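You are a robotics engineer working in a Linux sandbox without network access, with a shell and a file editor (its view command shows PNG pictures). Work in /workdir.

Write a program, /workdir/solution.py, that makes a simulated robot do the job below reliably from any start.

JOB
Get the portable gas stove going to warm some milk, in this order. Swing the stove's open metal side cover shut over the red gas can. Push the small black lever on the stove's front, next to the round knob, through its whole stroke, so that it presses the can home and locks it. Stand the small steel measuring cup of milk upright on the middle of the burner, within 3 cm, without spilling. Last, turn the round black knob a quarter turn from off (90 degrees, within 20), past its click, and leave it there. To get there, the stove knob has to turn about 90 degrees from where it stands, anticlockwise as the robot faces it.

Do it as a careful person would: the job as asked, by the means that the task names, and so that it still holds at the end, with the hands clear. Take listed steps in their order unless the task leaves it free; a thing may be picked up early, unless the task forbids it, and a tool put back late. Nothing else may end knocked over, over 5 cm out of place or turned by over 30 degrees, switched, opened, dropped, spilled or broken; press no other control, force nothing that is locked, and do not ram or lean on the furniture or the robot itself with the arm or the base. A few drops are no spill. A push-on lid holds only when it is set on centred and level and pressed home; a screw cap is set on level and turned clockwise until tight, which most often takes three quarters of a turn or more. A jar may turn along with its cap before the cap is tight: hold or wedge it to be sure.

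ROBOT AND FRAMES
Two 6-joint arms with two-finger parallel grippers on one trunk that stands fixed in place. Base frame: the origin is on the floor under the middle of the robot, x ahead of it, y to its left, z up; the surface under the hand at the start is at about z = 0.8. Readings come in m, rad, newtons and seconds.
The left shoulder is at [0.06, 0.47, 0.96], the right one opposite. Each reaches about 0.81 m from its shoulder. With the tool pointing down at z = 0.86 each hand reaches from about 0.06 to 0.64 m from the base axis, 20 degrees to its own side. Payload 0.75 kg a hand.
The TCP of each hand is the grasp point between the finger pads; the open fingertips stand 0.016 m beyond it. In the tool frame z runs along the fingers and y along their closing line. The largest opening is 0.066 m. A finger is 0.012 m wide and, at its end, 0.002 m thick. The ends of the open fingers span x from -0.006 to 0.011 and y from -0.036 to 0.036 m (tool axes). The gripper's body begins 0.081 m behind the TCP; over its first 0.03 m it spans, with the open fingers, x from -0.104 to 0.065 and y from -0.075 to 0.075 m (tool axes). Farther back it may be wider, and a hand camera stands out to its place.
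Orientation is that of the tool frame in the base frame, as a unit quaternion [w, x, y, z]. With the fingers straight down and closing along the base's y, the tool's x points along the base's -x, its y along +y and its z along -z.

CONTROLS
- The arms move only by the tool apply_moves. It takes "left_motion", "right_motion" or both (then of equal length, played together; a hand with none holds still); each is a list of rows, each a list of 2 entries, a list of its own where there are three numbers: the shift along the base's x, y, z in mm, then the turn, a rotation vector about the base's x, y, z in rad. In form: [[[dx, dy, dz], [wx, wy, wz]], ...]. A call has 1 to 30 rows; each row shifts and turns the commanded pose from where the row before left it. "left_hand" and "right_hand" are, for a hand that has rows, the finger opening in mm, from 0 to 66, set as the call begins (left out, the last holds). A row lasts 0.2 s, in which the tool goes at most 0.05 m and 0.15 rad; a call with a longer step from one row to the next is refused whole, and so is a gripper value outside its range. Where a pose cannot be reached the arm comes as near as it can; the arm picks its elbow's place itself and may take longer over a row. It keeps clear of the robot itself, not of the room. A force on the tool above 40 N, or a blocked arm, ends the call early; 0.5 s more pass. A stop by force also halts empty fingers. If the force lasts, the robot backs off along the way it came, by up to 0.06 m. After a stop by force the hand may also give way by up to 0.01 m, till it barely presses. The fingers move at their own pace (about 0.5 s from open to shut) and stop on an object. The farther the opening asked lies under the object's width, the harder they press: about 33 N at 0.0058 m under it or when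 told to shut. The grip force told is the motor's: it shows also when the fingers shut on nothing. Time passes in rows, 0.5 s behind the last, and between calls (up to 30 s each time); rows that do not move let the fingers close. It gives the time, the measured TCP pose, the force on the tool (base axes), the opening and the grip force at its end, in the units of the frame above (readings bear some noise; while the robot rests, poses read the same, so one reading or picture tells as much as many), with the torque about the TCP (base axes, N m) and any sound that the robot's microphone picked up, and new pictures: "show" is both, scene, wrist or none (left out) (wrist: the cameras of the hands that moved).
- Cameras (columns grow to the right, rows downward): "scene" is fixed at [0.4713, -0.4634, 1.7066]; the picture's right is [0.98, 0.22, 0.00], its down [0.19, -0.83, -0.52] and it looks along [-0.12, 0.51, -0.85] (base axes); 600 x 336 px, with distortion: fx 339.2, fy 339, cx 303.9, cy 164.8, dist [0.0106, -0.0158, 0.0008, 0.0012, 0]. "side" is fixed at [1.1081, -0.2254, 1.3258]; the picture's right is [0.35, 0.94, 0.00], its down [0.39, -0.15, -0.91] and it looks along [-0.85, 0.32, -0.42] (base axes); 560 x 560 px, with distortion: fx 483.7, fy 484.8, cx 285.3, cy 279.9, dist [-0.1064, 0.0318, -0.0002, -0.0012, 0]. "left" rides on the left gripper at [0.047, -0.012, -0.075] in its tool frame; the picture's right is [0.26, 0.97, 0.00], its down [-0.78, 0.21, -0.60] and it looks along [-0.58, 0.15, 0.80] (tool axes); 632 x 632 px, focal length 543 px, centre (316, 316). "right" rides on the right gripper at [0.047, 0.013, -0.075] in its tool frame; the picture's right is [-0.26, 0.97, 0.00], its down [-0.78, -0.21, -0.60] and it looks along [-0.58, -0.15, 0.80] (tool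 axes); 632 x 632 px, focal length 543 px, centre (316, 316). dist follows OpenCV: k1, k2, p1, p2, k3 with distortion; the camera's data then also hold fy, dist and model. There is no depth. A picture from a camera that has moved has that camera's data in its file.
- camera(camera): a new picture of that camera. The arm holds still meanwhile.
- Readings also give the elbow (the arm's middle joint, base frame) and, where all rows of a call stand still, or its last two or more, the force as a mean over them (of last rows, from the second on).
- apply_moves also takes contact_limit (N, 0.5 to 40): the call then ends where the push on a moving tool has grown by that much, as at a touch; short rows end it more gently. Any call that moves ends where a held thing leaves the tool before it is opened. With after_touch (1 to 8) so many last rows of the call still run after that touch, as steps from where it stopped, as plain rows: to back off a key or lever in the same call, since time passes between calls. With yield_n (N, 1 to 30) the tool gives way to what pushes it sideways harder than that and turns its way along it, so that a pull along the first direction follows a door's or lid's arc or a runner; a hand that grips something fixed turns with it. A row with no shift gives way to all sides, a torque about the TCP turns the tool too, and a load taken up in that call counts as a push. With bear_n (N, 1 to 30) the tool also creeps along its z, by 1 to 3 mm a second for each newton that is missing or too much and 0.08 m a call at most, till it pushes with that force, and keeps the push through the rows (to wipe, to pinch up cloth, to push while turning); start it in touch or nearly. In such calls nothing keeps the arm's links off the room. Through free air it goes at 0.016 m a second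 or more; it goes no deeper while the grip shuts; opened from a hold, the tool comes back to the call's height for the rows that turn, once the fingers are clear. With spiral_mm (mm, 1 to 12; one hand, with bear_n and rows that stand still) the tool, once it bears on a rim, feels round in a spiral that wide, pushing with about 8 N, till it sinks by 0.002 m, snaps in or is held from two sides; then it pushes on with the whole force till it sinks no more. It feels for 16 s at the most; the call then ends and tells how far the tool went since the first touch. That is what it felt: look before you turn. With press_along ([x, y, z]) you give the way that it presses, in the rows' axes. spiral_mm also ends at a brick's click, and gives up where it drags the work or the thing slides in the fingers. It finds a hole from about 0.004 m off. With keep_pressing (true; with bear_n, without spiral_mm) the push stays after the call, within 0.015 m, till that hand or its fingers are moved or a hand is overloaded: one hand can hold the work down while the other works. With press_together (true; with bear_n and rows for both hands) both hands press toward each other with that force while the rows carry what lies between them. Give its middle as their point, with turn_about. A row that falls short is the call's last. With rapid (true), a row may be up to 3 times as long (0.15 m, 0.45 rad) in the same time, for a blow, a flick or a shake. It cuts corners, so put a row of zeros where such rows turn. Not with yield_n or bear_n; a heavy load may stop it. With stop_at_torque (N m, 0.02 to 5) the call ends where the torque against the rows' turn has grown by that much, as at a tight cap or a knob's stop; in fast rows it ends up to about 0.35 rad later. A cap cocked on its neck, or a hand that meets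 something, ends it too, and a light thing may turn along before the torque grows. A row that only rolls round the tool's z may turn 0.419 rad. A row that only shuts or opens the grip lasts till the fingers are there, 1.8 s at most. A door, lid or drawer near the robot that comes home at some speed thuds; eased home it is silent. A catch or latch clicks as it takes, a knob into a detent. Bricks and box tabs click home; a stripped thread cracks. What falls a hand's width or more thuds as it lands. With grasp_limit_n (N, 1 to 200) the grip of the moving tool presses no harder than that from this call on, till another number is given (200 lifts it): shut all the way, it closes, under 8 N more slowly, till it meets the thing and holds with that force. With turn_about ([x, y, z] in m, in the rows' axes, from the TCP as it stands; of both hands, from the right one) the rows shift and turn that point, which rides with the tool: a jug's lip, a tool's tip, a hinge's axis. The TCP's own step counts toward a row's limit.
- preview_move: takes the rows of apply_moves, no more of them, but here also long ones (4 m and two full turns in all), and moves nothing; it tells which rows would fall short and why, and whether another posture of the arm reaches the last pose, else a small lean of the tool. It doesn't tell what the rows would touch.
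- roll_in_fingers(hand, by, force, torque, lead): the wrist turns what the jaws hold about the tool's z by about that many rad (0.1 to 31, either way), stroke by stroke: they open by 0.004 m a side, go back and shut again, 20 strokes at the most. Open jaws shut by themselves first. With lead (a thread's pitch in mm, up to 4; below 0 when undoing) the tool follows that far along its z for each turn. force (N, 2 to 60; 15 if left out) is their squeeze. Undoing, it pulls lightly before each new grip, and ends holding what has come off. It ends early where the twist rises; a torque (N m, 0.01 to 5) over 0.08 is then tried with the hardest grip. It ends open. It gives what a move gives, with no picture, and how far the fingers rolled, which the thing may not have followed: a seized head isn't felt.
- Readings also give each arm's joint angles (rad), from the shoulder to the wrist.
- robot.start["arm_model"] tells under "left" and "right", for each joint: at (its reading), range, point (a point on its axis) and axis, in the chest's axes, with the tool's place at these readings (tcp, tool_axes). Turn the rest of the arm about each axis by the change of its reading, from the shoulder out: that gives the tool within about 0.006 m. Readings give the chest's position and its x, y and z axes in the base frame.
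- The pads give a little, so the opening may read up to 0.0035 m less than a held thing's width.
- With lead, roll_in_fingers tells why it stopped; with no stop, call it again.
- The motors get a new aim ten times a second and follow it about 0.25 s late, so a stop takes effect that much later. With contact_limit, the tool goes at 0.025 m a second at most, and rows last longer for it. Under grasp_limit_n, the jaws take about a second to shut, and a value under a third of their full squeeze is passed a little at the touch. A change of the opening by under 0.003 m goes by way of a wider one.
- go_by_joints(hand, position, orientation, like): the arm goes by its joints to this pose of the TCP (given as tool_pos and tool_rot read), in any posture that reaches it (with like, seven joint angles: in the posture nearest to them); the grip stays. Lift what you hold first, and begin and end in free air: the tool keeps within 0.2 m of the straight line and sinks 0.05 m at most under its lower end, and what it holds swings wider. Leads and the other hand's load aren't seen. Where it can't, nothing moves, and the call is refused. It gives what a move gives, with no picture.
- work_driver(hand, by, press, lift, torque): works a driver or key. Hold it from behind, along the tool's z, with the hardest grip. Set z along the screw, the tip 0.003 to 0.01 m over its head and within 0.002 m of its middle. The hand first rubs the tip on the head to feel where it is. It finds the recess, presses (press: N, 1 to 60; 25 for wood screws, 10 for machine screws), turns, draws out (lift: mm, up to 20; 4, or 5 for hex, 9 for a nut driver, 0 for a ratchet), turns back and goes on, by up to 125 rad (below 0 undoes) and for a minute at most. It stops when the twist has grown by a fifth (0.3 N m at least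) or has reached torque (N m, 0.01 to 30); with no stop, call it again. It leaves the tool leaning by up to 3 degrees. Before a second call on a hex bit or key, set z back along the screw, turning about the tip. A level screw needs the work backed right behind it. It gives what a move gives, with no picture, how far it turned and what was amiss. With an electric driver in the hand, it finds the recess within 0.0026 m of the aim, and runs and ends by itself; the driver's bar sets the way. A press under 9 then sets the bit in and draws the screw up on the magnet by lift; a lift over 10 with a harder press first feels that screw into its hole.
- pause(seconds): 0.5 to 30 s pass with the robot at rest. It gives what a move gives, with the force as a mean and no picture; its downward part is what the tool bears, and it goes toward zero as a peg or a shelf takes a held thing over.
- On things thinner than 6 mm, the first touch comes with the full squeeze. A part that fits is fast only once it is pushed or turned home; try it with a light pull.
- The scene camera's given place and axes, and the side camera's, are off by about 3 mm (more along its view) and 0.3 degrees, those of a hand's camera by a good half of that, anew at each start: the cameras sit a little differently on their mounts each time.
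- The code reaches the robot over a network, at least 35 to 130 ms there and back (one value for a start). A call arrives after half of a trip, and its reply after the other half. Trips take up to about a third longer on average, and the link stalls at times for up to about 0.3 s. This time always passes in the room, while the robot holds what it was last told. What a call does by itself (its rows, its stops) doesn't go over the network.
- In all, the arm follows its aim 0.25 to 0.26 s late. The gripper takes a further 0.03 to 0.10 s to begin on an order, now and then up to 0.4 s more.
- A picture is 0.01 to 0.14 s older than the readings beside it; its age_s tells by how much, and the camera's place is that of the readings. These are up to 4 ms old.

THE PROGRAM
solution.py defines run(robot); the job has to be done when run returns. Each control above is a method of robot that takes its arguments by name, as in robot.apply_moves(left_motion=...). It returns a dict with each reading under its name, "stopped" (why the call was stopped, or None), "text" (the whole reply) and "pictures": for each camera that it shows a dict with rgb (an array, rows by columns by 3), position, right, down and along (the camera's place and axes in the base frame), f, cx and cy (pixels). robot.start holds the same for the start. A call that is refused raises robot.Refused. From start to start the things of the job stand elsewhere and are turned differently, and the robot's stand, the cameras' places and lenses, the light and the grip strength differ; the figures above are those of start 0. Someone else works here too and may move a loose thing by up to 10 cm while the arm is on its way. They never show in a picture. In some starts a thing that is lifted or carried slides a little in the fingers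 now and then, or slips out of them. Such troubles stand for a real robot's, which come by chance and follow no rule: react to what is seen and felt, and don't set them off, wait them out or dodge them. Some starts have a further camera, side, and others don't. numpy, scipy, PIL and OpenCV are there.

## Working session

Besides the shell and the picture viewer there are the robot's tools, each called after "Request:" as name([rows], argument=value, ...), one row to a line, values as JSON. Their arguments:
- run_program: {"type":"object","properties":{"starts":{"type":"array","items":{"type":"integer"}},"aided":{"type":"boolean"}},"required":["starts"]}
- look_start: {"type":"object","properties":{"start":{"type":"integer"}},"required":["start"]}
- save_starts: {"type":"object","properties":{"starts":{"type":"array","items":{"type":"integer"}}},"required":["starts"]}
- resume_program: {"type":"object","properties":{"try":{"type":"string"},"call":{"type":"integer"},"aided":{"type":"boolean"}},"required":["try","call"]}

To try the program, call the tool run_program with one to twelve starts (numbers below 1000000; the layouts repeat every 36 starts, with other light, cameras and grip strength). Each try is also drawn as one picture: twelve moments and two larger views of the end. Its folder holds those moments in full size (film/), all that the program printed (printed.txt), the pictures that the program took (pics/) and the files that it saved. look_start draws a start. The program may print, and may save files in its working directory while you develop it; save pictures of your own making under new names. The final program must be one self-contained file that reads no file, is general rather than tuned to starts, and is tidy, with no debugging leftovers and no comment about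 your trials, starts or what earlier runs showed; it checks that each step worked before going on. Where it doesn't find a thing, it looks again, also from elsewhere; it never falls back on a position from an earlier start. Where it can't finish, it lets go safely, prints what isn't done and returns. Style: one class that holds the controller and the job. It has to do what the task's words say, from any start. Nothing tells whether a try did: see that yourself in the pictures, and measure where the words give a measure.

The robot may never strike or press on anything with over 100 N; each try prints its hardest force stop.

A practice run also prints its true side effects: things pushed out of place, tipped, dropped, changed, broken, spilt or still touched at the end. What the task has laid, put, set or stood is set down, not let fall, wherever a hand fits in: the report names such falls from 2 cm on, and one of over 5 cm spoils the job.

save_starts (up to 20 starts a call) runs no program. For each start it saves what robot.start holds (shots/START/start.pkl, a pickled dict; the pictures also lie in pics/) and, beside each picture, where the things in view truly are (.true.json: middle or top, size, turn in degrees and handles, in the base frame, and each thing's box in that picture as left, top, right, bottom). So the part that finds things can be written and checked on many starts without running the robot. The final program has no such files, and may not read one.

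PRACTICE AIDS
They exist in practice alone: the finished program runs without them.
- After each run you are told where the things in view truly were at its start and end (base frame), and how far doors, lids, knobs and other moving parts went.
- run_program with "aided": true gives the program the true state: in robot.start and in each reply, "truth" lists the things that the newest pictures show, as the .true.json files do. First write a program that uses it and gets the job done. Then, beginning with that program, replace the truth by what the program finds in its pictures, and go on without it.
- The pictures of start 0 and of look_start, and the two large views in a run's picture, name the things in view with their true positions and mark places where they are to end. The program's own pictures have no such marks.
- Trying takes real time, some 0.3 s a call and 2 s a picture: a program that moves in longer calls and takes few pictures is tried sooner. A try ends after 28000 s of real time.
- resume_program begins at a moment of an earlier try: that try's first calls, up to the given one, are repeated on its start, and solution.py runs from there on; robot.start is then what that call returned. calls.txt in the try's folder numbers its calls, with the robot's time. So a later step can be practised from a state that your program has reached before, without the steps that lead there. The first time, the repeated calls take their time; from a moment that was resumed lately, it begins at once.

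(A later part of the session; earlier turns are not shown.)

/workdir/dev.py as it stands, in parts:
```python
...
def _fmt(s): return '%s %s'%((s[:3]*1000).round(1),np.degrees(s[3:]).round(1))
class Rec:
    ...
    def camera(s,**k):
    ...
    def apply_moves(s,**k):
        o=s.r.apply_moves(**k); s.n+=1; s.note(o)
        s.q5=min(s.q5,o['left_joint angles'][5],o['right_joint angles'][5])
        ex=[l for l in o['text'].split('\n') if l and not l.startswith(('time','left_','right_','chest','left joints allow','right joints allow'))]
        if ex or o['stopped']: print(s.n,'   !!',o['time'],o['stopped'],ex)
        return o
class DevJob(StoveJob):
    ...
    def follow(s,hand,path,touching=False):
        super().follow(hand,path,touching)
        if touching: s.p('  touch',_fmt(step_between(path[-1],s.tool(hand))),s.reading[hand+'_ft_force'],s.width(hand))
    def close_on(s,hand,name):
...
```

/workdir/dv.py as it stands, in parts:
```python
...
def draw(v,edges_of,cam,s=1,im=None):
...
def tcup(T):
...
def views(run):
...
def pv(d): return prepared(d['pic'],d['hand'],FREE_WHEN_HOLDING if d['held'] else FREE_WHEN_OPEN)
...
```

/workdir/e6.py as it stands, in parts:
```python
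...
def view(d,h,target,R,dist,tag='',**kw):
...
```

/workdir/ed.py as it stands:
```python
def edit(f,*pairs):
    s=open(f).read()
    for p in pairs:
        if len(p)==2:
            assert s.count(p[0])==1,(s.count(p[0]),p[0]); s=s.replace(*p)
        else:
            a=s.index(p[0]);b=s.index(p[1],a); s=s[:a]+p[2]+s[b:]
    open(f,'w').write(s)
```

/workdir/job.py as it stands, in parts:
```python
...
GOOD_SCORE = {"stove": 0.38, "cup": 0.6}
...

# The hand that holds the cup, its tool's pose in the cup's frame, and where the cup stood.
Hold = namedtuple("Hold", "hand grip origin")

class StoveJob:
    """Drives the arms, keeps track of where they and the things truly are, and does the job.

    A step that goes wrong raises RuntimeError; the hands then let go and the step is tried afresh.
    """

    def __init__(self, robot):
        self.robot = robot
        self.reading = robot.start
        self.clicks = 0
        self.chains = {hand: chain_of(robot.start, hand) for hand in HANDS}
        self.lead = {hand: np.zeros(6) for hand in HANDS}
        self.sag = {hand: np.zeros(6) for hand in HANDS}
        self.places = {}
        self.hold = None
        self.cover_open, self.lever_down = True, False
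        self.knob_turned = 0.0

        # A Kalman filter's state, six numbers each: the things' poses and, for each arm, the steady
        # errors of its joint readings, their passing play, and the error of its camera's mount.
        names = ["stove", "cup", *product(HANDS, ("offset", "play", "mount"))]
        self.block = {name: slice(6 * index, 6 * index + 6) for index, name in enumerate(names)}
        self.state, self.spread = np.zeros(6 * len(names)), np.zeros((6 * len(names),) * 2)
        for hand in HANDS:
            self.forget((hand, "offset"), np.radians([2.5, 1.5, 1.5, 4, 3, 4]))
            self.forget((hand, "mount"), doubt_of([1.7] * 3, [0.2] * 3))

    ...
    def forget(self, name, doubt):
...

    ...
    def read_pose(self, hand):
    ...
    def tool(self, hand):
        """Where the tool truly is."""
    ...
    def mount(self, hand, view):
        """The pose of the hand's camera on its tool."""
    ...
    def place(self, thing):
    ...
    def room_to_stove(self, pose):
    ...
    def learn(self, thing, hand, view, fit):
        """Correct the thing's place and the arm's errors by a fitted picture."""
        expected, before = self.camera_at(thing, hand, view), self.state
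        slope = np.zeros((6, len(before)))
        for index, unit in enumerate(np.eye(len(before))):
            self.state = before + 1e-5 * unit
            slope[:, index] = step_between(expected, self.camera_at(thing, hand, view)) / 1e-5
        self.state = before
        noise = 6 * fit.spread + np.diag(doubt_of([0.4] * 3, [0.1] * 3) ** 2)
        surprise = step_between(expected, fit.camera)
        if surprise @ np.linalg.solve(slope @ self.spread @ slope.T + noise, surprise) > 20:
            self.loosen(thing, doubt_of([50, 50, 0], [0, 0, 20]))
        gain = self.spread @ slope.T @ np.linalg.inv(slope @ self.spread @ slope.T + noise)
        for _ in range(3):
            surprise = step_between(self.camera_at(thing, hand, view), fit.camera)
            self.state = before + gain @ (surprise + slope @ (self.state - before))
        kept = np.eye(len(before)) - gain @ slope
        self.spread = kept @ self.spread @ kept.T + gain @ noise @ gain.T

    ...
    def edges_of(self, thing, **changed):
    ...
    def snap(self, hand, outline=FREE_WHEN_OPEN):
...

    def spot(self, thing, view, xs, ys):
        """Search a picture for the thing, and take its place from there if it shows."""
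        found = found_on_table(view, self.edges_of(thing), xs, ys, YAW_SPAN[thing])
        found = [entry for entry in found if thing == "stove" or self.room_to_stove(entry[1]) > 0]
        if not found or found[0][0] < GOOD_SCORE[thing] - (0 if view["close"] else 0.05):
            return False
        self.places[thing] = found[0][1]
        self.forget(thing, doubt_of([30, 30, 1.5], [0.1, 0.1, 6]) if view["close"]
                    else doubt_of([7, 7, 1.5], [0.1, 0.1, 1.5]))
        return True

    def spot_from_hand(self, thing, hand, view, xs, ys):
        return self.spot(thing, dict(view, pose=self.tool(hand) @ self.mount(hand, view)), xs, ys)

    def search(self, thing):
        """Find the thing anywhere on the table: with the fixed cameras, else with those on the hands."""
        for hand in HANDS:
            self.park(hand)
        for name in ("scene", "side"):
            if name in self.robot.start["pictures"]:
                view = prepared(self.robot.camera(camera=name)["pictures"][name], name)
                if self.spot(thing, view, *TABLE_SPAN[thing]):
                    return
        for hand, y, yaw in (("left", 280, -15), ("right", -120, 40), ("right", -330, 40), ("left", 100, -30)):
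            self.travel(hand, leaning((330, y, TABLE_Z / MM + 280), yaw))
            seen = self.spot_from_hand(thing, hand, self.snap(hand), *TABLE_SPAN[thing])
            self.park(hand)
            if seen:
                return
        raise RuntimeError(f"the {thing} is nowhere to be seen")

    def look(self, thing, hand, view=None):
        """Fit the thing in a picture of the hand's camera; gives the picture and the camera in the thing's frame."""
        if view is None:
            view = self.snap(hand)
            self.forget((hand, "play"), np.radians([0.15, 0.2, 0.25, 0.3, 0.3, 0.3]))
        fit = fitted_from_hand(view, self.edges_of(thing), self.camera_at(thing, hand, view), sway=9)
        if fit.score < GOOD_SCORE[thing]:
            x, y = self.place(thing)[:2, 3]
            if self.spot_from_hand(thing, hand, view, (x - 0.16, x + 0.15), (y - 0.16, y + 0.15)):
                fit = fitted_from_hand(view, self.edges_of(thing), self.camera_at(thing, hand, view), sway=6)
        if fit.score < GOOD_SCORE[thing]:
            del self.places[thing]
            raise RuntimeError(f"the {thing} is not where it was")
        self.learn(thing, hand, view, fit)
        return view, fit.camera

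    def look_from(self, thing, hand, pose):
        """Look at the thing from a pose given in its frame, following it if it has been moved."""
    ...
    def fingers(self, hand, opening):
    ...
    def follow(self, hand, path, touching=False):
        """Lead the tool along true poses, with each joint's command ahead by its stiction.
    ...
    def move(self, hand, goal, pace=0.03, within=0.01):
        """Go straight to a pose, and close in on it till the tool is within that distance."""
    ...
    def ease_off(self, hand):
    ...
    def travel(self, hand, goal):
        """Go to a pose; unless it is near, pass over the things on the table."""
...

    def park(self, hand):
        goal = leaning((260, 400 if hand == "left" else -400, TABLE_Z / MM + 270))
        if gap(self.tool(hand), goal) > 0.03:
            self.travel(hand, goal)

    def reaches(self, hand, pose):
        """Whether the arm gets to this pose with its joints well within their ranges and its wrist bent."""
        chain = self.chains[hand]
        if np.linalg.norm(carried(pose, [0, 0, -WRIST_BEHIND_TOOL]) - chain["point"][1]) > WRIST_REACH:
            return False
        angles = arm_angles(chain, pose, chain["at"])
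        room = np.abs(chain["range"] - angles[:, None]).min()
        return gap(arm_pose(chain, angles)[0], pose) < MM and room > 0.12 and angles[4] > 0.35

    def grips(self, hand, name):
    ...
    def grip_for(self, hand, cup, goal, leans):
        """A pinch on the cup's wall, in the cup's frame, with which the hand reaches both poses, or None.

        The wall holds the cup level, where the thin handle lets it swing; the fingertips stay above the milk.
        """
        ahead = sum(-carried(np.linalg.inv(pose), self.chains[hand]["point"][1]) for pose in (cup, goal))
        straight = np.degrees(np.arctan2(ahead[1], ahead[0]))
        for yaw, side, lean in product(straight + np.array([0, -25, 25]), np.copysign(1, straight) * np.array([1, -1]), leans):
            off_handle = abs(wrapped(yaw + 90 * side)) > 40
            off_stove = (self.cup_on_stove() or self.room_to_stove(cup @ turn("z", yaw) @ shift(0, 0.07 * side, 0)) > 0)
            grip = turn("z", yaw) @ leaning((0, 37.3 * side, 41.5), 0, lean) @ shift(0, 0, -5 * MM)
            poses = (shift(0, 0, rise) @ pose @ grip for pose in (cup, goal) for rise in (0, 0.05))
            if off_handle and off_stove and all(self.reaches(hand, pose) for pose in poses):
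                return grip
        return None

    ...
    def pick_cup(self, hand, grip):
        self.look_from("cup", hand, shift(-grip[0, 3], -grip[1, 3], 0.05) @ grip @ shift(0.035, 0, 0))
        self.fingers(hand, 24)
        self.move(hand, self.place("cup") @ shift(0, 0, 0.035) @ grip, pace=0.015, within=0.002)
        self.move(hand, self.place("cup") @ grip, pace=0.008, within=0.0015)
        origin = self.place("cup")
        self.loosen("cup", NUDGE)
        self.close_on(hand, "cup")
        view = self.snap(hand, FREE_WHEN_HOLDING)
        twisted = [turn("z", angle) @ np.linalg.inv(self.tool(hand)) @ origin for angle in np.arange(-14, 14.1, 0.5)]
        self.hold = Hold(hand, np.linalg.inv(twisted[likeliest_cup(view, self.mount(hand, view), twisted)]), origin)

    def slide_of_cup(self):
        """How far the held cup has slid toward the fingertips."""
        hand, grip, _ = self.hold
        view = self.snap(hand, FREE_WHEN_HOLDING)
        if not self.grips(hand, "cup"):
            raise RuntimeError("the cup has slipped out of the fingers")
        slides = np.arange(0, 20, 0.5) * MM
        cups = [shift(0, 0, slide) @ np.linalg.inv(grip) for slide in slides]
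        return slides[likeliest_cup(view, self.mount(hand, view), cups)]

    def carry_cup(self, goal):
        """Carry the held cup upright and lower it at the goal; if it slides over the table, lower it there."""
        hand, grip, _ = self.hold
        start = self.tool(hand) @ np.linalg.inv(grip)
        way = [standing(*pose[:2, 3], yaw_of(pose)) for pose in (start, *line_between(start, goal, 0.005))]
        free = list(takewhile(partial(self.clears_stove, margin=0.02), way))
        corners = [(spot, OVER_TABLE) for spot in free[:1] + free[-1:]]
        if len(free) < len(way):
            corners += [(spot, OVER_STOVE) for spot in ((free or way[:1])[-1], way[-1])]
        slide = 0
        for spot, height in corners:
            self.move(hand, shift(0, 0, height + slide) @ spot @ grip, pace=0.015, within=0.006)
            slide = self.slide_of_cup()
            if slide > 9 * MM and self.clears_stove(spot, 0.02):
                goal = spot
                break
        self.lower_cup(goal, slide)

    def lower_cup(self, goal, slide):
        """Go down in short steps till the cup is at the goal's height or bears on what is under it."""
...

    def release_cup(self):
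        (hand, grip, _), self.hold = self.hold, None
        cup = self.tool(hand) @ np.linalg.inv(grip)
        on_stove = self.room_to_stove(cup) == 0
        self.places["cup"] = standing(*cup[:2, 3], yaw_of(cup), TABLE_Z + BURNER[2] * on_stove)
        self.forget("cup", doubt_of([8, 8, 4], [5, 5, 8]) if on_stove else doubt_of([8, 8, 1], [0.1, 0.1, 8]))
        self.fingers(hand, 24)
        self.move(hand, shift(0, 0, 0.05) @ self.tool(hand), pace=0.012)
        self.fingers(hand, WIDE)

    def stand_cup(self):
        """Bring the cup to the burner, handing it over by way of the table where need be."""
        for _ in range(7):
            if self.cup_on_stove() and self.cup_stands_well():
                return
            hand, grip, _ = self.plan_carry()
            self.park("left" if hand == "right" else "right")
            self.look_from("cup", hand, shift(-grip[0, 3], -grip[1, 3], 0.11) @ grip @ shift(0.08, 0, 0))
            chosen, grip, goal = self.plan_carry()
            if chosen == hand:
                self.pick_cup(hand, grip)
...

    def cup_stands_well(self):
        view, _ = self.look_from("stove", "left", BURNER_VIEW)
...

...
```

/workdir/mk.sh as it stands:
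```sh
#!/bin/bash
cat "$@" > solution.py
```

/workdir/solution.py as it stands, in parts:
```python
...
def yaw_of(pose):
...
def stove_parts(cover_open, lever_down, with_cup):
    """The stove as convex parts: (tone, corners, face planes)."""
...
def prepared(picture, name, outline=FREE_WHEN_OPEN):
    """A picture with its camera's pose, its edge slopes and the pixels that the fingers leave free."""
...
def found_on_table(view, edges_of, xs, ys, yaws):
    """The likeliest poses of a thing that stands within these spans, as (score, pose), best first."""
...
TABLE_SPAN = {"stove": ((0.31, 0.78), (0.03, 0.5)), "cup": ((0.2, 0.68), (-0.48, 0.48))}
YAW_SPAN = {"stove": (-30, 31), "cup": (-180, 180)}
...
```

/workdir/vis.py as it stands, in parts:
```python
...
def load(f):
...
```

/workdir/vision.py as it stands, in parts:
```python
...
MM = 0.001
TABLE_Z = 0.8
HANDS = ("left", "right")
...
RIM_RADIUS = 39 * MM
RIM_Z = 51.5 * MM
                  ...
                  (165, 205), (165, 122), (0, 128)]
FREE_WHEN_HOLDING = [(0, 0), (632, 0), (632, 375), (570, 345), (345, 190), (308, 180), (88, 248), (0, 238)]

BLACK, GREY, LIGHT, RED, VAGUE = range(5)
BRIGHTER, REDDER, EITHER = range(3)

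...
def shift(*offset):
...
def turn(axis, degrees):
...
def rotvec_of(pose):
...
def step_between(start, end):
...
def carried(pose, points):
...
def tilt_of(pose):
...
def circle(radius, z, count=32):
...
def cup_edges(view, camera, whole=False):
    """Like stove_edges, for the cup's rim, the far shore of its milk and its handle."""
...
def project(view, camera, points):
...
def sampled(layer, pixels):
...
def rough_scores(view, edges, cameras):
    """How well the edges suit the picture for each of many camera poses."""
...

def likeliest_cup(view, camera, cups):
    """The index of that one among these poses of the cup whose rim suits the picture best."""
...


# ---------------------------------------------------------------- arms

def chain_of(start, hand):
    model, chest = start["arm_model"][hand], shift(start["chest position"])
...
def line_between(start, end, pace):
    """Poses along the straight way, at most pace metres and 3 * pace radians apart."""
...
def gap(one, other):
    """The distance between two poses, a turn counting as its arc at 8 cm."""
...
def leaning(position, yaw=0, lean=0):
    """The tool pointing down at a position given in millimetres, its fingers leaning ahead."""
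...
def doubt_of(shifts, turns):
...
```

View /workdir/v/a.png

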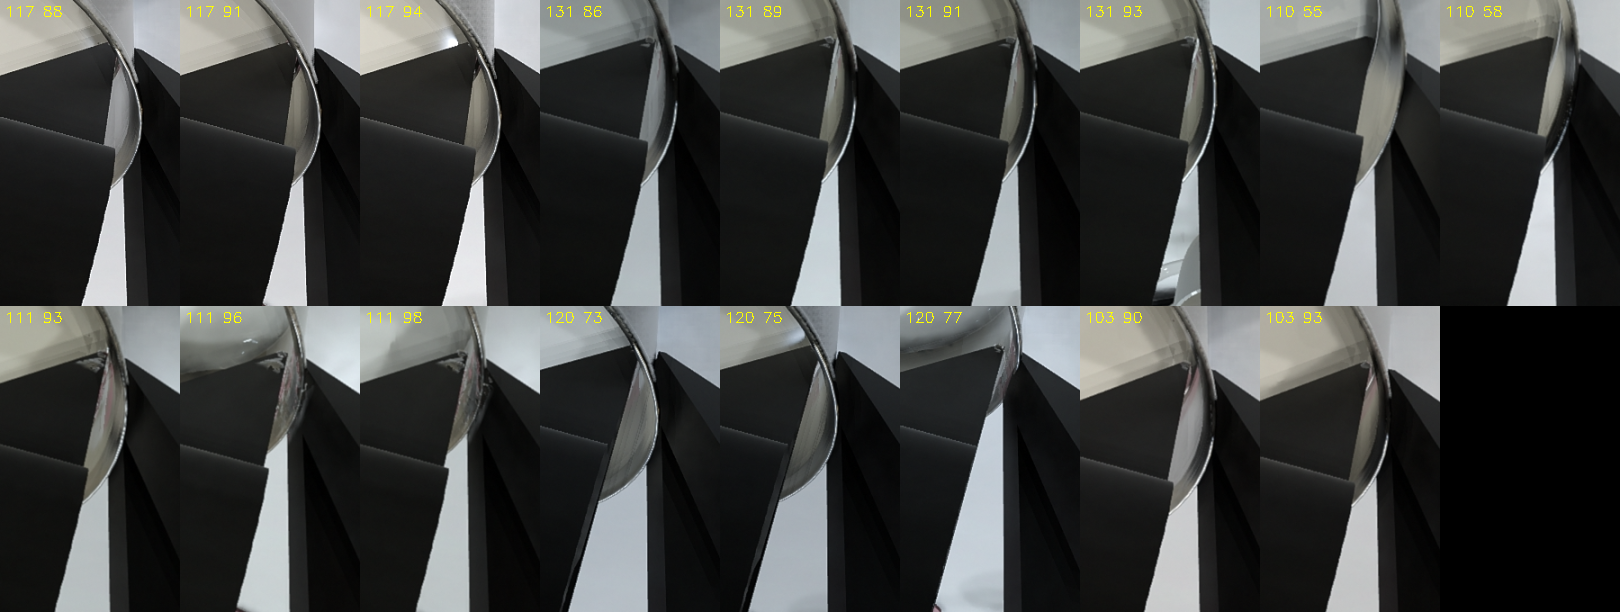

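```bash
cd /workdir && python - <<'E'
from ed import edit
edit('vision.py',("FREE_WHEN_HOLDING = [","\nBLACK, GREY","FREE_WHEN_HOLDING = [(0, 0), (632, 0), (632, 350), (345, 178), (305, 168), (88, 222), (0, 200)]\n"),
("def likeliest_cup","\n\n# ---------------------------------------------------------------- arms",'''def settled_in_fingers(view, camera, cup):
    """The cup's pose once the shutting fingers have pushed and twisted it; all poses are in the tool's frame."""
    pushes, twists = np.array(np.meshgrid(np.arange(-4, 4.1, 0.5), np.arange(-15, 16))).reshape(2, -1)
    cups = np.array([shift(0, push * MM, 0) @ turn("z", twist) @ cup for push, twist in zip(pushes, twists)])
    scores = rough_scores(view, cup_edges(view, np.linalg.inv(cup) @ camera), np.linalg.inv(cups) @ camera)
    return cups[np.argmax(scores - 0.01 * ((pushes / 2) ** 2 + (twists / 7) ** 2))]


def slide_in_fingers(view, camera, cup):
    """How far the cup has slid toward the fingertips, from where its rim crosses the gap between the fingers."""
    inward = np.sign(camera[1, 3])
    first = int(view["cx"]) - 45
    finger = first + np.argmax(inward * np.diff(np.log(view["grey"][380:480, first:first + 90] + 10).mean(axis=0)))
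    rim = carried(cup, circle(RIM_RADIUS, RIM_Z, 360))
    rim = rim[rim[:, 0] < -10 * MM]
    crossing = rim[np.argmin(np.abs(project(view, camera, rim)[:, 0] - finger - 9 * inward))]
    slides = np.arange(-4, 22, 0.5) * MM
    rows = project(view, camera, crossing + np.outer(slides, [0, 0, 1]))[:, 1]
    strip = sampled(view["grey"], np.stack(np.meshgrid(finger + inward * np.arange(7, 12), rows), axis=-1))
    changed = np.abs(np.log((strip[3:] + 10) / (strip[:-3] + 10))).mean(axis=1) > 0.08
    return max(slides[3:][np.argmax(changed)], 0)
'''))
E
cat > t6.py <<'E'
from dv import *
import re
R0=[];R1=[]
for run in sys.argv[1:]:
    L=open(run+'/out.txt').read();run=run.split('/')[-1];prev=None
    for d in views(run):
        if d['held']:
            v=pv(d); m=np.linalg.inv(d['tool'])@d['cam']
            if not prev['held']:
                cup=settled_in_fingers(v,m,d['grip']['cup']);mv=cup@np.linalg.inv(d['grip']['cup'])
                print('\n',run[-3:],d['n'],d['hand'][0],'y%.1f tw%.0f'%(mv[1,3]*1000,np.degrees(rotvec_of(mv))[2]),end=' ')
                e=re.search(r'\n%d .*look cup.*err \[ *(\S+) +(\S+)'%prev['n'],L)
                if e:
                    e=np.array(e.groups(),float);X=tcup(list(d['T'].values()))
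                    r=[((d['tool']@c)[:2,3]-X[:2,3])*1000-e for c in(d['grip']['cup'],cup)];R0.append(r[0]);R1.append(r[1]); print(r[0].round(),r[1].round(),end=': ')
            print('%.0f'%(slide_in_fingers(v,m,cup)*1000),end=' ')
        prev=d
print('\nrms',np.sqrt(np.mean(np.square(R0))*2),np.sqrt(np.mean(np.square(R1))*2))
E
time python t6.py runs/013_* runs/012_*
```

```text
 109 52 r y0.5 tw-5 [-1. -4.] [ 2. -2.]: 0 0 0 
 109 87 l y-0.5 tw0 [ 1. -0.] [ 1. -0.]: 0 0 0 0 0 
 110 55 l y1.5 tw3 [ 2. -1.] [1. 2.]: 5 7 
 110 83 l y-2.5 tw-0 [-0. -1.] [-2. -3.]: 0 2 
 110 110 l y-2.0 tw1 [ 0. -2.] [-2. -3.]: 2 2 
 110 135 l y-1.0 tw-3 [ 2. -1.] [-0. -1.]: 0 4 
 110 163 l y0.5 tw-2 [ 2. -1.] [ 1. -0.]: 0 0 0 0 0 
 111 56 l y0.5 tw9 [ 7. -3.] [2. 0.]: 4 4 4 4 
 111 93 l y0.0 tw-2 [1. 1.] [ 2. -0.]: 0 14 14 14 15 
 112 54 r y0.5 tw1 [ 4. -2.] [ 3. -2.]: 20 0 0 
 112 83 l y1.5 tw1 [ 0. -1.] [1. 1.]: 1 3 3 2 4 
 113 58 l y2.0 tw3 [-0. -4.] [-0. -0.]: 0 0 1 0 0 
 114 59 l y-2.0 tw-4 [1. 2.] [ 1. -2.]: 0 0 0 0 0 
 115 52 l y1.5 tw-0 [-1. -1.] [-0.  0.]: 0 2 2 2 2 
 117 59 r y0.0 tw-0 [ 2. -2.] [ 2. -2.]: 0 0 0 
 117 88 l y1.5 tw2 [-0. -1.] [-0.  1.]: 0 0 0 1 1 
 120 73 l y-0.5 tw0 [1. 1.] [1. 1.]: 0 0 0 
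 120 98 l y1.0 tw1 [1. 1.] [2. 2.]: 0 0 0 0 0 
 122 55 r y-0.0 tw2 [ 2. -1.] [ 1. -2.]: 0 0 0 
 122 90 l y0.0 tw-1 [-0.  2.] [0. 1.]: 2 2 2 3 3 
 129 58 l y-3.5 tw-1 [ 1. -1.] [-0. -4.]: 0 0 0 0 
 129 93 l y-3.5 tw-0 [ 2. -2.] [-1. -4.]: 1 2 2 
 131 54 r y0.5 tw11 [5. 4.] [-1.  1.]: 0 1 0 
 131 86 l y2.0 tw2 [ 1. -1.] [2. 2.]: 2 4 4 3 4 
 103 60 r y-2.5 tw-8 [-6. -3.] [-1. -1.]: 0 0 0 0 0 
 103 90 l y0.5 tw-1 [-0.  1.] [1. 1.]: 0 2 2 2 2 2 0 
 107 55 l y0.5 tw0 [ 2. -1.] [ 2. -0.]: 2 2 3 2 4 0 0 
rms 3.17005357653114 2.2916806416478135
real	0m6.586s
user	0m6.637s
sys	0m0.135s
```

```bash
cd /workdir && sed -n '38,62p' runs/013_start120/calls.txt | tr '\n' ';'; echo; sed -n '/^39 /,/^60 /p' runs/013_start120/out.txt | cut -c1-220; tail -1 runs/013_start120/out.txt; python - <<'E'
from dv import *
for d in views('013_start120'):
    if d['n'] in(42,60,63): print(d['n'],d['tool'][:3,3],d['pic']['position'],180-tilt_of(d['tool']))
E
grep -h '!!' runs/013_*/out.txt | grep -v click | cut -c1-200; grep -h 'move.* 5 ' runs/013_*/out.txt | sed 's/  */ /g' | awk '{print $6}' | sort | uniq -c; grep 'move.* 0.0\(06\|1\) ' runs/013_*/out.txt | sed 's/  */ /g' | cut -c6-120
```

```text
38 56.8 s apply_moves;39 56.9 s camera;40 69.2 s apply_moves;41 70.0 s apply_moves;42 70.7 s apply_moves;43 76.6 s apply_moves;44 77.4 s apply_moves;45 78.2 s apply_moves;46 79.0 s apply_moves;47 79.8 s apply_moves;48 80.8 s apply_moves;49 81.6 s apply_moves;50 82.4 s apply_moves;51 83.4 s apply_moves;52 85.1 s apply_moves;53 86.1 s apply_moves;54 87.1 s apply_moves;55 88.5 s apply_moves;56 89.3 s apply_moves;57 90.1 s apply_moves;58 94.1 s apply_moves;59 94.9 s apply_moves;60 95.7 s apply_moves;61 96.9 s apply_moves;62 97.7 s apply_moves;
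39 t57 spot cup False True [0.4668 0.017  0.8   ]
39 t57 plan left lean 20 [0.6072 0.2772 0.8849]
42 t71 spot cup True True [0.4544 0.0248 0.8   ]
42 t71 look cup left 0.86 innov [1.2 2.1 2.4] [-1.   0.5  0.1] at [0.452 0.026 0.8  ] -91 err [ -7.  -11.2  -0.4] [-0.  -0.  -0.8]
48 t81   move left 5 0.006 [-16.2  15.6 -12.8] [ 0.5 -0.5 -0.3] [6.5, -3.7, -4.8]
Setback: the left hand does not get where it should
51    !! 83.4 None ['left hand out of reach, approached as far as the arm can: row 2 (row 2: the arm is stretched; short by 0.013 m and 0.0 rad)']
55 t88   move left 5 0.01 [-17.6  15.7 -19.1] [ 1.  -0.3 -0.8] [4.5, -3.5, -3.6]
57 t90 plan left lean 20 [0.6068 0.2775 0.8853]
60 t96 look cup left 0.85 innov [ 0.8 -0.8  1.5] [-0.6  0.6  0.9] at [0.452 0.027 0.799] -91 err [ -7.3 -11.   -0.6] [-0. -0. -1.]
168 t224 knob 88.0 minq5 0.466 [-0.4 -0.3  0.4  2.5  0.8  3.9] [0. 0. 0. 0. 0. 0.]
42 [0.4058 0.0573 0.9255] [0.3435 0.0898 0.9802] 19.9494882846202
60 [0.3877 0.0685 0.922 ] [0.3266 0.0995 0.9779] 19.095545693176604
63 [0.4273 0.0453 0.8808] [0.3653 0.077  0.9353] 20.14252892603153
140    !! 174.8 stopped in row 1 (left hand): the held thing left the tool; the commanded pose is now the measured one ['stopped in row 1 (left hand): the held thing left the tool; the commanded pose 
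51    !! 83.4 None ['left hand out of reach, approached as far as the arm can: row 2 (row 2: the arm is stretched; short by 0.013 m and 0.0 rad)']
     16 0.0015
      2 0.002
      1 0.006
      1 0.01
013_start120/out.txt:48 t81 move left 5 0.006 [-16.2 15.6 -12.8] [ 0.5 -0.5 -0.3] [6.5, -3.7, -4.8]
013_start120/out.txt:55 t88 move left 5 0.01 [-17.6 15.7 -19.1] [ 1. -0.3 -0.8] [4.5, -3.5, -3.6]
```

```bash
cd /workdir && cat vis.py | head -20; ls runs/013_start112/pics | grep scene; ls runs/013_start131/pics | grep scene; python - <<'E'
from dv import *
import solution as S
ims=[]
for run,thing,k in (('013_start112','stove',1),('013_start131','cup',2)):
    f=sorted(glob.glob(f'runs/{run}/pics/*_scene.png'))[k]
    p=json.load(open(f[:-3]+'json')); p['rgb']=cv2.imread(f)[...,::-1]; print({k:v for k,v in p.items() if k!='rgb'})
    v=prepared(p,'scene'); e=cup_edges if thing=='cup' else partial(stove_edges,stove_parts(True,False,False))
    F=found_on_table(v,e,*S.TABLE_SPAN[thing],S.YAW_SPAN[thing])
    for s,P in F[:6]: print(round(s,2),P[:2,3],round(yaw_of(P)))
    ims.append(draw(v,e,np.linalg.inv(F[0][1])@v['pose'],3)[100:850,500:1300])
cv2.imwrite('v/a.png',np.hstack(ims))
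E
```

```text
import numpy as np,cv2,json,pickle
from base import *
def load(f):
    c=json.load(open(f.replace('.png','.json'))); c['rgb']=cv2.imread(f)[...,::-1].copy()
    for k in('position','right','down','along'): c[k]=np.array(c[k])
    return c
def camR(c):
    R=np.array([c['right'],c['down'],c['along']]).T
    u,_,v=np.linalg.svd(R); return u@v
def proj(c,P,R=None,t=None):
    R=camR(c) if R is None else R; t=c['position'] if t is None else t
    X=(np.atleast_2d(P)-t)@R
    x,y=X[:,0]/X[:,2],X[:,1]/X[:,2]
    if 'dist' in c:
        k1,k2,p1,p2,k3=c['dist']; r=x*x+y*y; g=1+k1*r+k2*r*r+k3*r**3
        x,y=x*g+2*p1*x*y+p2*(r+2*x*x),y*g+p1*(r+2*y*y)+2*p2*x*y
    return np.c_[c['f']*x+c['cx'],c.get('fy',c['f'])*y+c['cy']]
def circ(c,r,ax='z',n=60):
    a=np.linspace(0,2*np.pi,n); z=0*a
    return np.array(c)+r*(np.c_[np.cos(a),np.sin(a),z] if ax=='z' else np.c_[z,np.cos(a),np.sin(a)])
000_scene.json
000_scene.png
006_scene.json
006_scene.png
050_scene.json
050_scene.png
000_scene.json
000_scene.png
005_scene.json
005_scene.png
048_scene.json
048_scene.png
{'position': [-0.1226, 0.5028, 1.6365], 'right': [-0.6614, -0.75, 0.0], 'down': [-0.5199, 0.4584, -0.7208], 'along': [0.5407, -0.4767, -0.6931], 'f': 456.9, 'cx': 303.9, 'cy': 164.8, 'fy': 456.6, 'dist': [0.0106, -0.0158, 0.0008, 0.0012, 0], 'model': 'radial', 'age_s': 0.05}
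0.22 [0.4963 0.2514] 0
0.16 [0.4529 0.3177] 18
0.15 [0.4588 0.3179] 24
0.14 [0.4823 0.1552] 3
0.13 [0.4554 0.1563] -6
0.12 [0.4272 0.211 ] 4
{'position': [0.2007, -0.7771, 1.5529], 'right': [0.9948, -0.1016, 0.0], 'down': [-0.0626, -0.6132, -0.7875], 'along': [0.08, 0.7834, -0.6163], 'f': 373.7, 'cx': 303.9, 'cy': 164.8, 'fy': 373.4, 'dist': [0.0106, -0.0158, 0.0008, 0.0012, 0], 'model': 'radial', 'age_s': 0.019}
0.46 [0.4577 0.1617] -154
0.46 [0.5449 0.3267] -25
0.41 [0.4436 0.3902] 6
0.41 [0.4417 0.3881] 13
0.4 [0.2119 0.0442] 29
0.37 [0.5063 0.3829] 135
```

View /workdir/v/a.png

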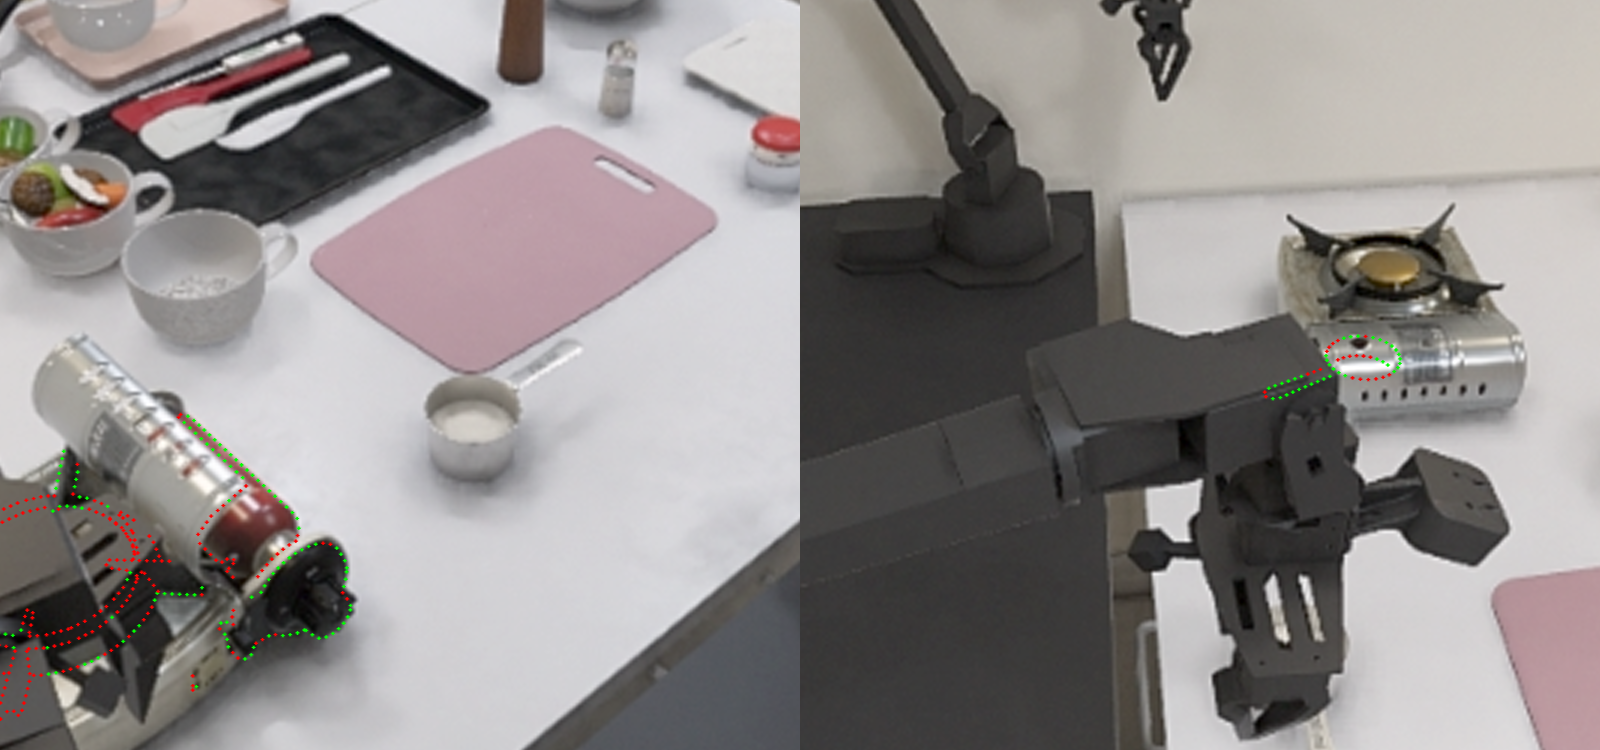

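```bash
cd /workdir && python - <<'E'
from ed import edit
edit('job.py',
("# The hand that holds","\n\nclass StoveJob","""PARKING = {hand: leaning((260, y, TABLE_Z / MM + 270)) for hand, y in zip(HANDS, (400, -400))}

# The hand that holds the cup, its tool's pose in the cup's frame, where the cup stood, and its slide at the grasp.
Hold = namedtuple("Hold", "hand grip origin slide")
"""),
("""        self.places = {}
""","""        self.first_poses = {hand: self.read_pose(hand) for hand in HANDS}
        self.places = {}
        self.not_at = {"stove": [], "cup": []}
"""),
("    def spot(self","    def spot_from_hand",'''    def spot(self, thing, view, xs, ys):
        """Search a picture for the thing, and take its place from there if it shows."""
        close = view["close"]
        for score, pose in found_on_table(view, self.edges_of(thing), xs, ys, YAW_SPAN[thing]):
            tried = not close and any(gap(pose, other) < 0.02 for other in self.not_at[thing])
            possible = thing == "stove" or self.room_to_stove(pose) > 0
            if possible and not tried and score > GOOD_SCORE[thing] - (0 if close else 0.05):
                self.places[thing] = pose
                distance, angle = (30, 6) if close else (7, 1.5)
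                self.forget(thing, doubt_of([distance, distance, 1.5], [0.1, 0.1, angle]))
                return True
        return False

'''),
("    def search(self","        raise RuntimeError(f\"the {thing} is nowhere",'''    def search(self, thing):
        """Find the thing with the fixed cameras, moving the arms in case they hide it, else with the hands' own."""
        for stands in ({}, self.first_poses, PARKING):
            for hand, pose in stands.items():
                self.travel(hand, pose)
            for name in [name for name in ("scene", "side") if name in self.robot.start["pictures"]]:
                view = prepared(self.robot.camera(camera=name)["pictures"][name], name)
                if self.spot(thing, view, *TABLE_SPAN[thing]):
                    return
        for hand, y, yaw in (("left", 280, -15), ("right", -120, 40), ("right", -330, 40), ("left", 100, -30)):
            self.make_way_for(hand)
            self.travel(hand, leaning((330, y, TABLE_Z / MM + 280), yaw))
            if self.spot_from_hand(thing, hand, self.snap(hand), *TABLE_SPAN[thing]):
                return
'''),
("            del self.places[thing]\n","            self.not_at[thing].append(self.places.pop(thing))\n"),
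("""        for _ in range(3):
            self.travel(hand, self.place(thing) @ pose)
""","""        for _ in range(3):
            goal = self.place(thing) @ pose
            self.make_way_for(hand)
            self.travel(hand, goal)
"""),
("    def park(self","    def reaches",'''    def park(self, hand):
        if gap(self.tool(hand), PARKING[hand]) > 0.03:
            self.travel(hand, PARKING[hand])

    def make_way_for(self, hand):
        self.park("left" if hand == "right" else "right")

'''),
('''            self.park("left" if hand == "right" else "right")
            self.look_from("cup"''','''            self.look_from("cup"'''),
("        view = self.snap(hand, FREE_WHEN_HOLDING)\n        twisted","    def carry_cup",'''        view = self.snap(hand, FREE_WHEN_HOLDING)
        cup = settled_in_fingers(view, self.mount(hand, view), np.linalg.inv(self.tool(hand)) @ origin)
        self.hold = Hold(hand, np.linalg.inv(cup), origin, slide_in_fingers(view, self.mount(hand, view), cup))

    def slide_of_cup(self):
        """How far the held cup has slid toward the fingertips since the grasp."""
        hand, grip, _, before = self.hold
        view = self.snap(hand, FREE_WHEN_HOLDING)
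        if not self.grips(hand, "cup"):
            raise RuntimeError("the cup has slipped out of the fingers")
        return max(slide_in_fingers(view, self.mount(hand, view), np.linalg.inv(grip)) - before, 0)

'''),
('''lower it there."""
        hand, grip, _ = self.hold''','''lower it there."""
        hand, grip = self.hold[:2]'''),
("        self.lower_cup(goal, slide)","    def release_cup",'''        self.lower(hand, shift(0, 0, np.clip(slide - 3 * MM, 0, 13 * MM)) @ goal @ grip)

    def lower(self, hand, goal):
        """Come down slowly to a pose, pressing only lightly where the load arrives sooner."""
        self.move(hand, shift(0, 0, 0.018) @ goal, pace=0.008, within=0.002)
        for beyond in np.array([0, 3, 6, 9]) * MM:
            self.follow(hand, line_between(self.tool(hand), shift(0, 0, -beyond) @ goal, 0.003), touching=True)
            if self.tool(hand)[2, 3] < goal[2, 3] + 2.5 * MM:
                break
        self.ease_off(hand)

'''),
("(hand, grip, _), self.hold = self.hold, None","(hand, grip), self.hold = self.hold[:2], None"),
("; the fingertips stay above the milk.","."),
)
edit('vision.py',("    return max(slides[3:][np.argmax(changed)], 0)\n","    return max(slides[3:][changed].min(initial=slides[-1]), 0)\n"))
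edit('dev.py',("        s.q5=min(","""        h='left' if 'left_motion' in k else 'right'
        open('moves.txt','a').write('%d %s rows %d sum %s pos %s q %s f %s w %s\\n'%(s.n,h,len(k[h+'_motion']),np.sum(k[h+'_motion'],0).ravel().round(3),o[h+'_tool_pos'],o[h+'_joint angles'],o[h+'_ft_force'],o[h+'_gripper_width']))
        s.q5=min("""),
("        if touching: s.p(","        open('moves.txt','a').write('     err %s lead %s sag %s\\n'%(_fmt(step_between(path[-1],s.tool(hand))),(s.lead[hand]*1000).round(),(s.sag[hand]*1000).round()))\n        if touching: s.p("),
("    def cup_stands_well","""    def lower(s,hand,goal):
        super().lower(hand,goal); s.p('release at',(step_between(goal,s.tool(hand))[:3]*1000).round())
    def cup_stands_well"""))
E
./mk.sh vision.py job.py dev.py; python t6.py runs/013_* runs/012_* | cut -d: -f2 | tr '\n' '|'
```

```text
| 0 0 0 | 0 0 0 0 0 | 5 7 | 0 2 | 2 2 | 0 4 | 0 0 0 0 0 | 4 4 4 4 | 0 14 14 14 15 | 20 22 22 | 1 3 3 2 4 | 0 0 1 0 0 | 0 0 0 0 0 | 0 2 2 2 2 | 0 0 0 | 0 0 0 1 1 | 0 0 22 | 0 0 0 0 0 | 0 0 0 | 2 2 2 3 3 | 0 0 0 0 | 1 2 2 | 0 1 0 | 2 4 4 3 4 | 0 0 0 0 0 | 0 2 2 2 2 2 0 | 2 2 3 2 4 0 0 |rms 3.17005357653114 2.2916806416478135|
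```

Request:
run_program(starts=[120,110], aided=true)

```text
start 120: the program ran to its end; ended at 161 s after 113 calls; force stops 0; side effects: none; picture: runs/014_start120/film.png
truly, at the start (base frame, m): gas can cover middle [0.607, 0.215, 0.929], turned to 108.0 degrees (shut 0.0, open 108.0); gas can lever middle [0.484, 0.217, 0.854], slid to 0.0001 (shut 0.0, open 0.024); measuring cup middle [0.459, -0.006, 0.826], turned -90.0 degrees; stove burner top [0.609, 0.291, 0.894], turned -90.0 degrees; stove knob middle [0.476, 0.149, 0.84], turned to 0.0 degrees (shut 0.0, open 170.0); kitchen timer dial middle [0.625, -0.575, 0.848], turned to 0.0 degrees (shut 0.0, open 355.0); portable gas stove middle [0.6, 0.25, 0.852], turned -90.0 degrees; kitchen timer middle [0.625, -0.575, 0.817], turned -80.0 degrees; butane can middle [0.611, 0.147, 0.844], turned -90.0 degrees; can pusher middle [0.682, 0.159, 0.835], slid to 0.0 (shut 0.0, open 0.006); cutlery drawer middle [0.513, 0.325, 0.702], slid to 0.0 (shut 0.0, open 0.33); chopping board middle [0.73, -0.299, 0.802], turned -90.0 degrees
truly, at the end (base frame, m): gas can cover middle [0.609, 0.138, 0.867], turned to -0.0 degrees (shut 0.0, open 108.0); gas can lever middle [0.485, 0.214, 0.83], slid to 0.0238 (shut 0.0, open 0.024); measuring cup middle [0.615, 0.242, 0.911], turned -88.0 degrees; stove knob middle [0.478, 0.146, 0.84], turned to 94.5 degrees (shut 0.0, open 170.0); portable gas stove middle [0.6, 0.248, 0.852], turned -89.0 degrees
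truly, parts that move: gas can cover turns from 0 (shut) to 108 (open) degrees: 108 at the start, -0 to 108 on the way, -0 at the end; gas can lever slides from 0 (shut) to 24 (open) mm: 0.1 at the start, 0.1 to 24 on the way, 23.8 at the end; stove knob turns from 0 (shut) to 170 (open) degrees: 0 at the start, 0 to 94.5 on the way, 94.5 at the end; kitchen timer dial turns from 0 (shut) to 355 (open) degrees: 0 at the start, 0 to 0 on the way, 0 at the end; can pusher slides from 0 (shut) to 6 (open) mm: 0 at the start, 0 to 6 on the way, 6 at the end; cutlery drawer slides from 0 (shut) to 330 (open) mm: 0 at the start, 0 to 0 on the way, 0 at the end; utensil drawer slides from 0 (shut) to 330 (open) mm: 0 at the start, 0 to 0 on the way, 0 at the end

start 110: the program ran to its end; ended at 161 s after 118 calls; force stops 0; side effects: none; picture: runs/014_start110/film.png
truly, at the start (base frame, m): gas can cover middle [0.507, 0.215, 0.929], turned to 108.0 degrees (shut 0.0, open 108.0); gas can lever middle [0.384, 0.217, 0.854], slid to 0.0001 (shut 0.0, open 0.024); measuring cup middle [0.331, -0.065, 0.826], turned -90.0 degrees; stove burner top [0.509, 0.291, 0.894], turned -90.0 degrees; stove knob middle [0.376, 0.149, 0.84], turned to 0.0 degrees (shut 0.0, open 170.0); portable gas stove middle [0.5, 0.25, 0.852], turned -90.0 degrees; butane can middle [0.511, 0.147, 0.844], turned -90.0 degrees; utensil drawer middle [0.413, -0.134, 0.702], slid to 0.0 (shut 0.0, open 0.33); can pusher middle [0.582, 0.159, 0.835], slid to 0.0 (shut 0.0, open 0.006)
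truly, at the end (base frame, m): gas can cover middle [0.503, 0.143, 0.867], turned to -0.0 degrees (shut 0.0, open 108.0); gas can lever middle [0.382, 0.222, 0.83], slid to 0.0238 (shut 0.0, open 0.024); measuring cup middle [0.509, 0.246, 0.911], turned -92.0 degrees; stove burner top [0.508, 0.294, 0.894], turned -91.0 degrees; stove knob middle [0.372, 0.155, 0.84], turned to 89.3 degrees (shut 0.0, open 170.0); portable gas stove middle [0.498, 0.253, 0.852], turned -91.0 degrees; kitchen timer dial middle [0.525, -0.575, 0.848], turned to 0.0 degrees (shut 0.0, open 355.0); cutlery drawer middle [0.413, 0.325, 0.702], slid to 0.0 (shut 0.0, open 0.33); kitchen timer middle [0.525, -0.575, 0.817], turned -80.0 degrees; butane can middle [0.502, 0.15, 0.844], turned -91.0 degrees
truly, parts that move: gas can cover turns from 0 (shut) to 108 (open) degrees: 108 at the start, -0 to 108 on the way, -0 at the end; gas can lever slides from 0 (shut) to 24 (open) mm: 0.1 at the start, 0.1 to 24 on the way, 23.8 at the end; stove knob turns from 0 (shut) to 170 (open) degrees: 0 at the start, 0 to 89.4 on the way, 89.3 at the end; utensil drawer slides from 0 (shut) to 330 (open) mm: 0 at the start, 0 to 0 on the way, 0 at the end; can pusher slides from 0 (shut) to 6 (open) mm: 0 at the start, 0 to 6 on the way, 6 at the end; cutlery drawer slides from 0 (shut) to 330 (open) mm: 0 at the start, 0 to 0 on the way, 0 at the end; kitchen timer dial turns from 0 (shut) to 355 (open) degrees: 0 at the start, 0 to 0 on the way, 0 at the end
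```

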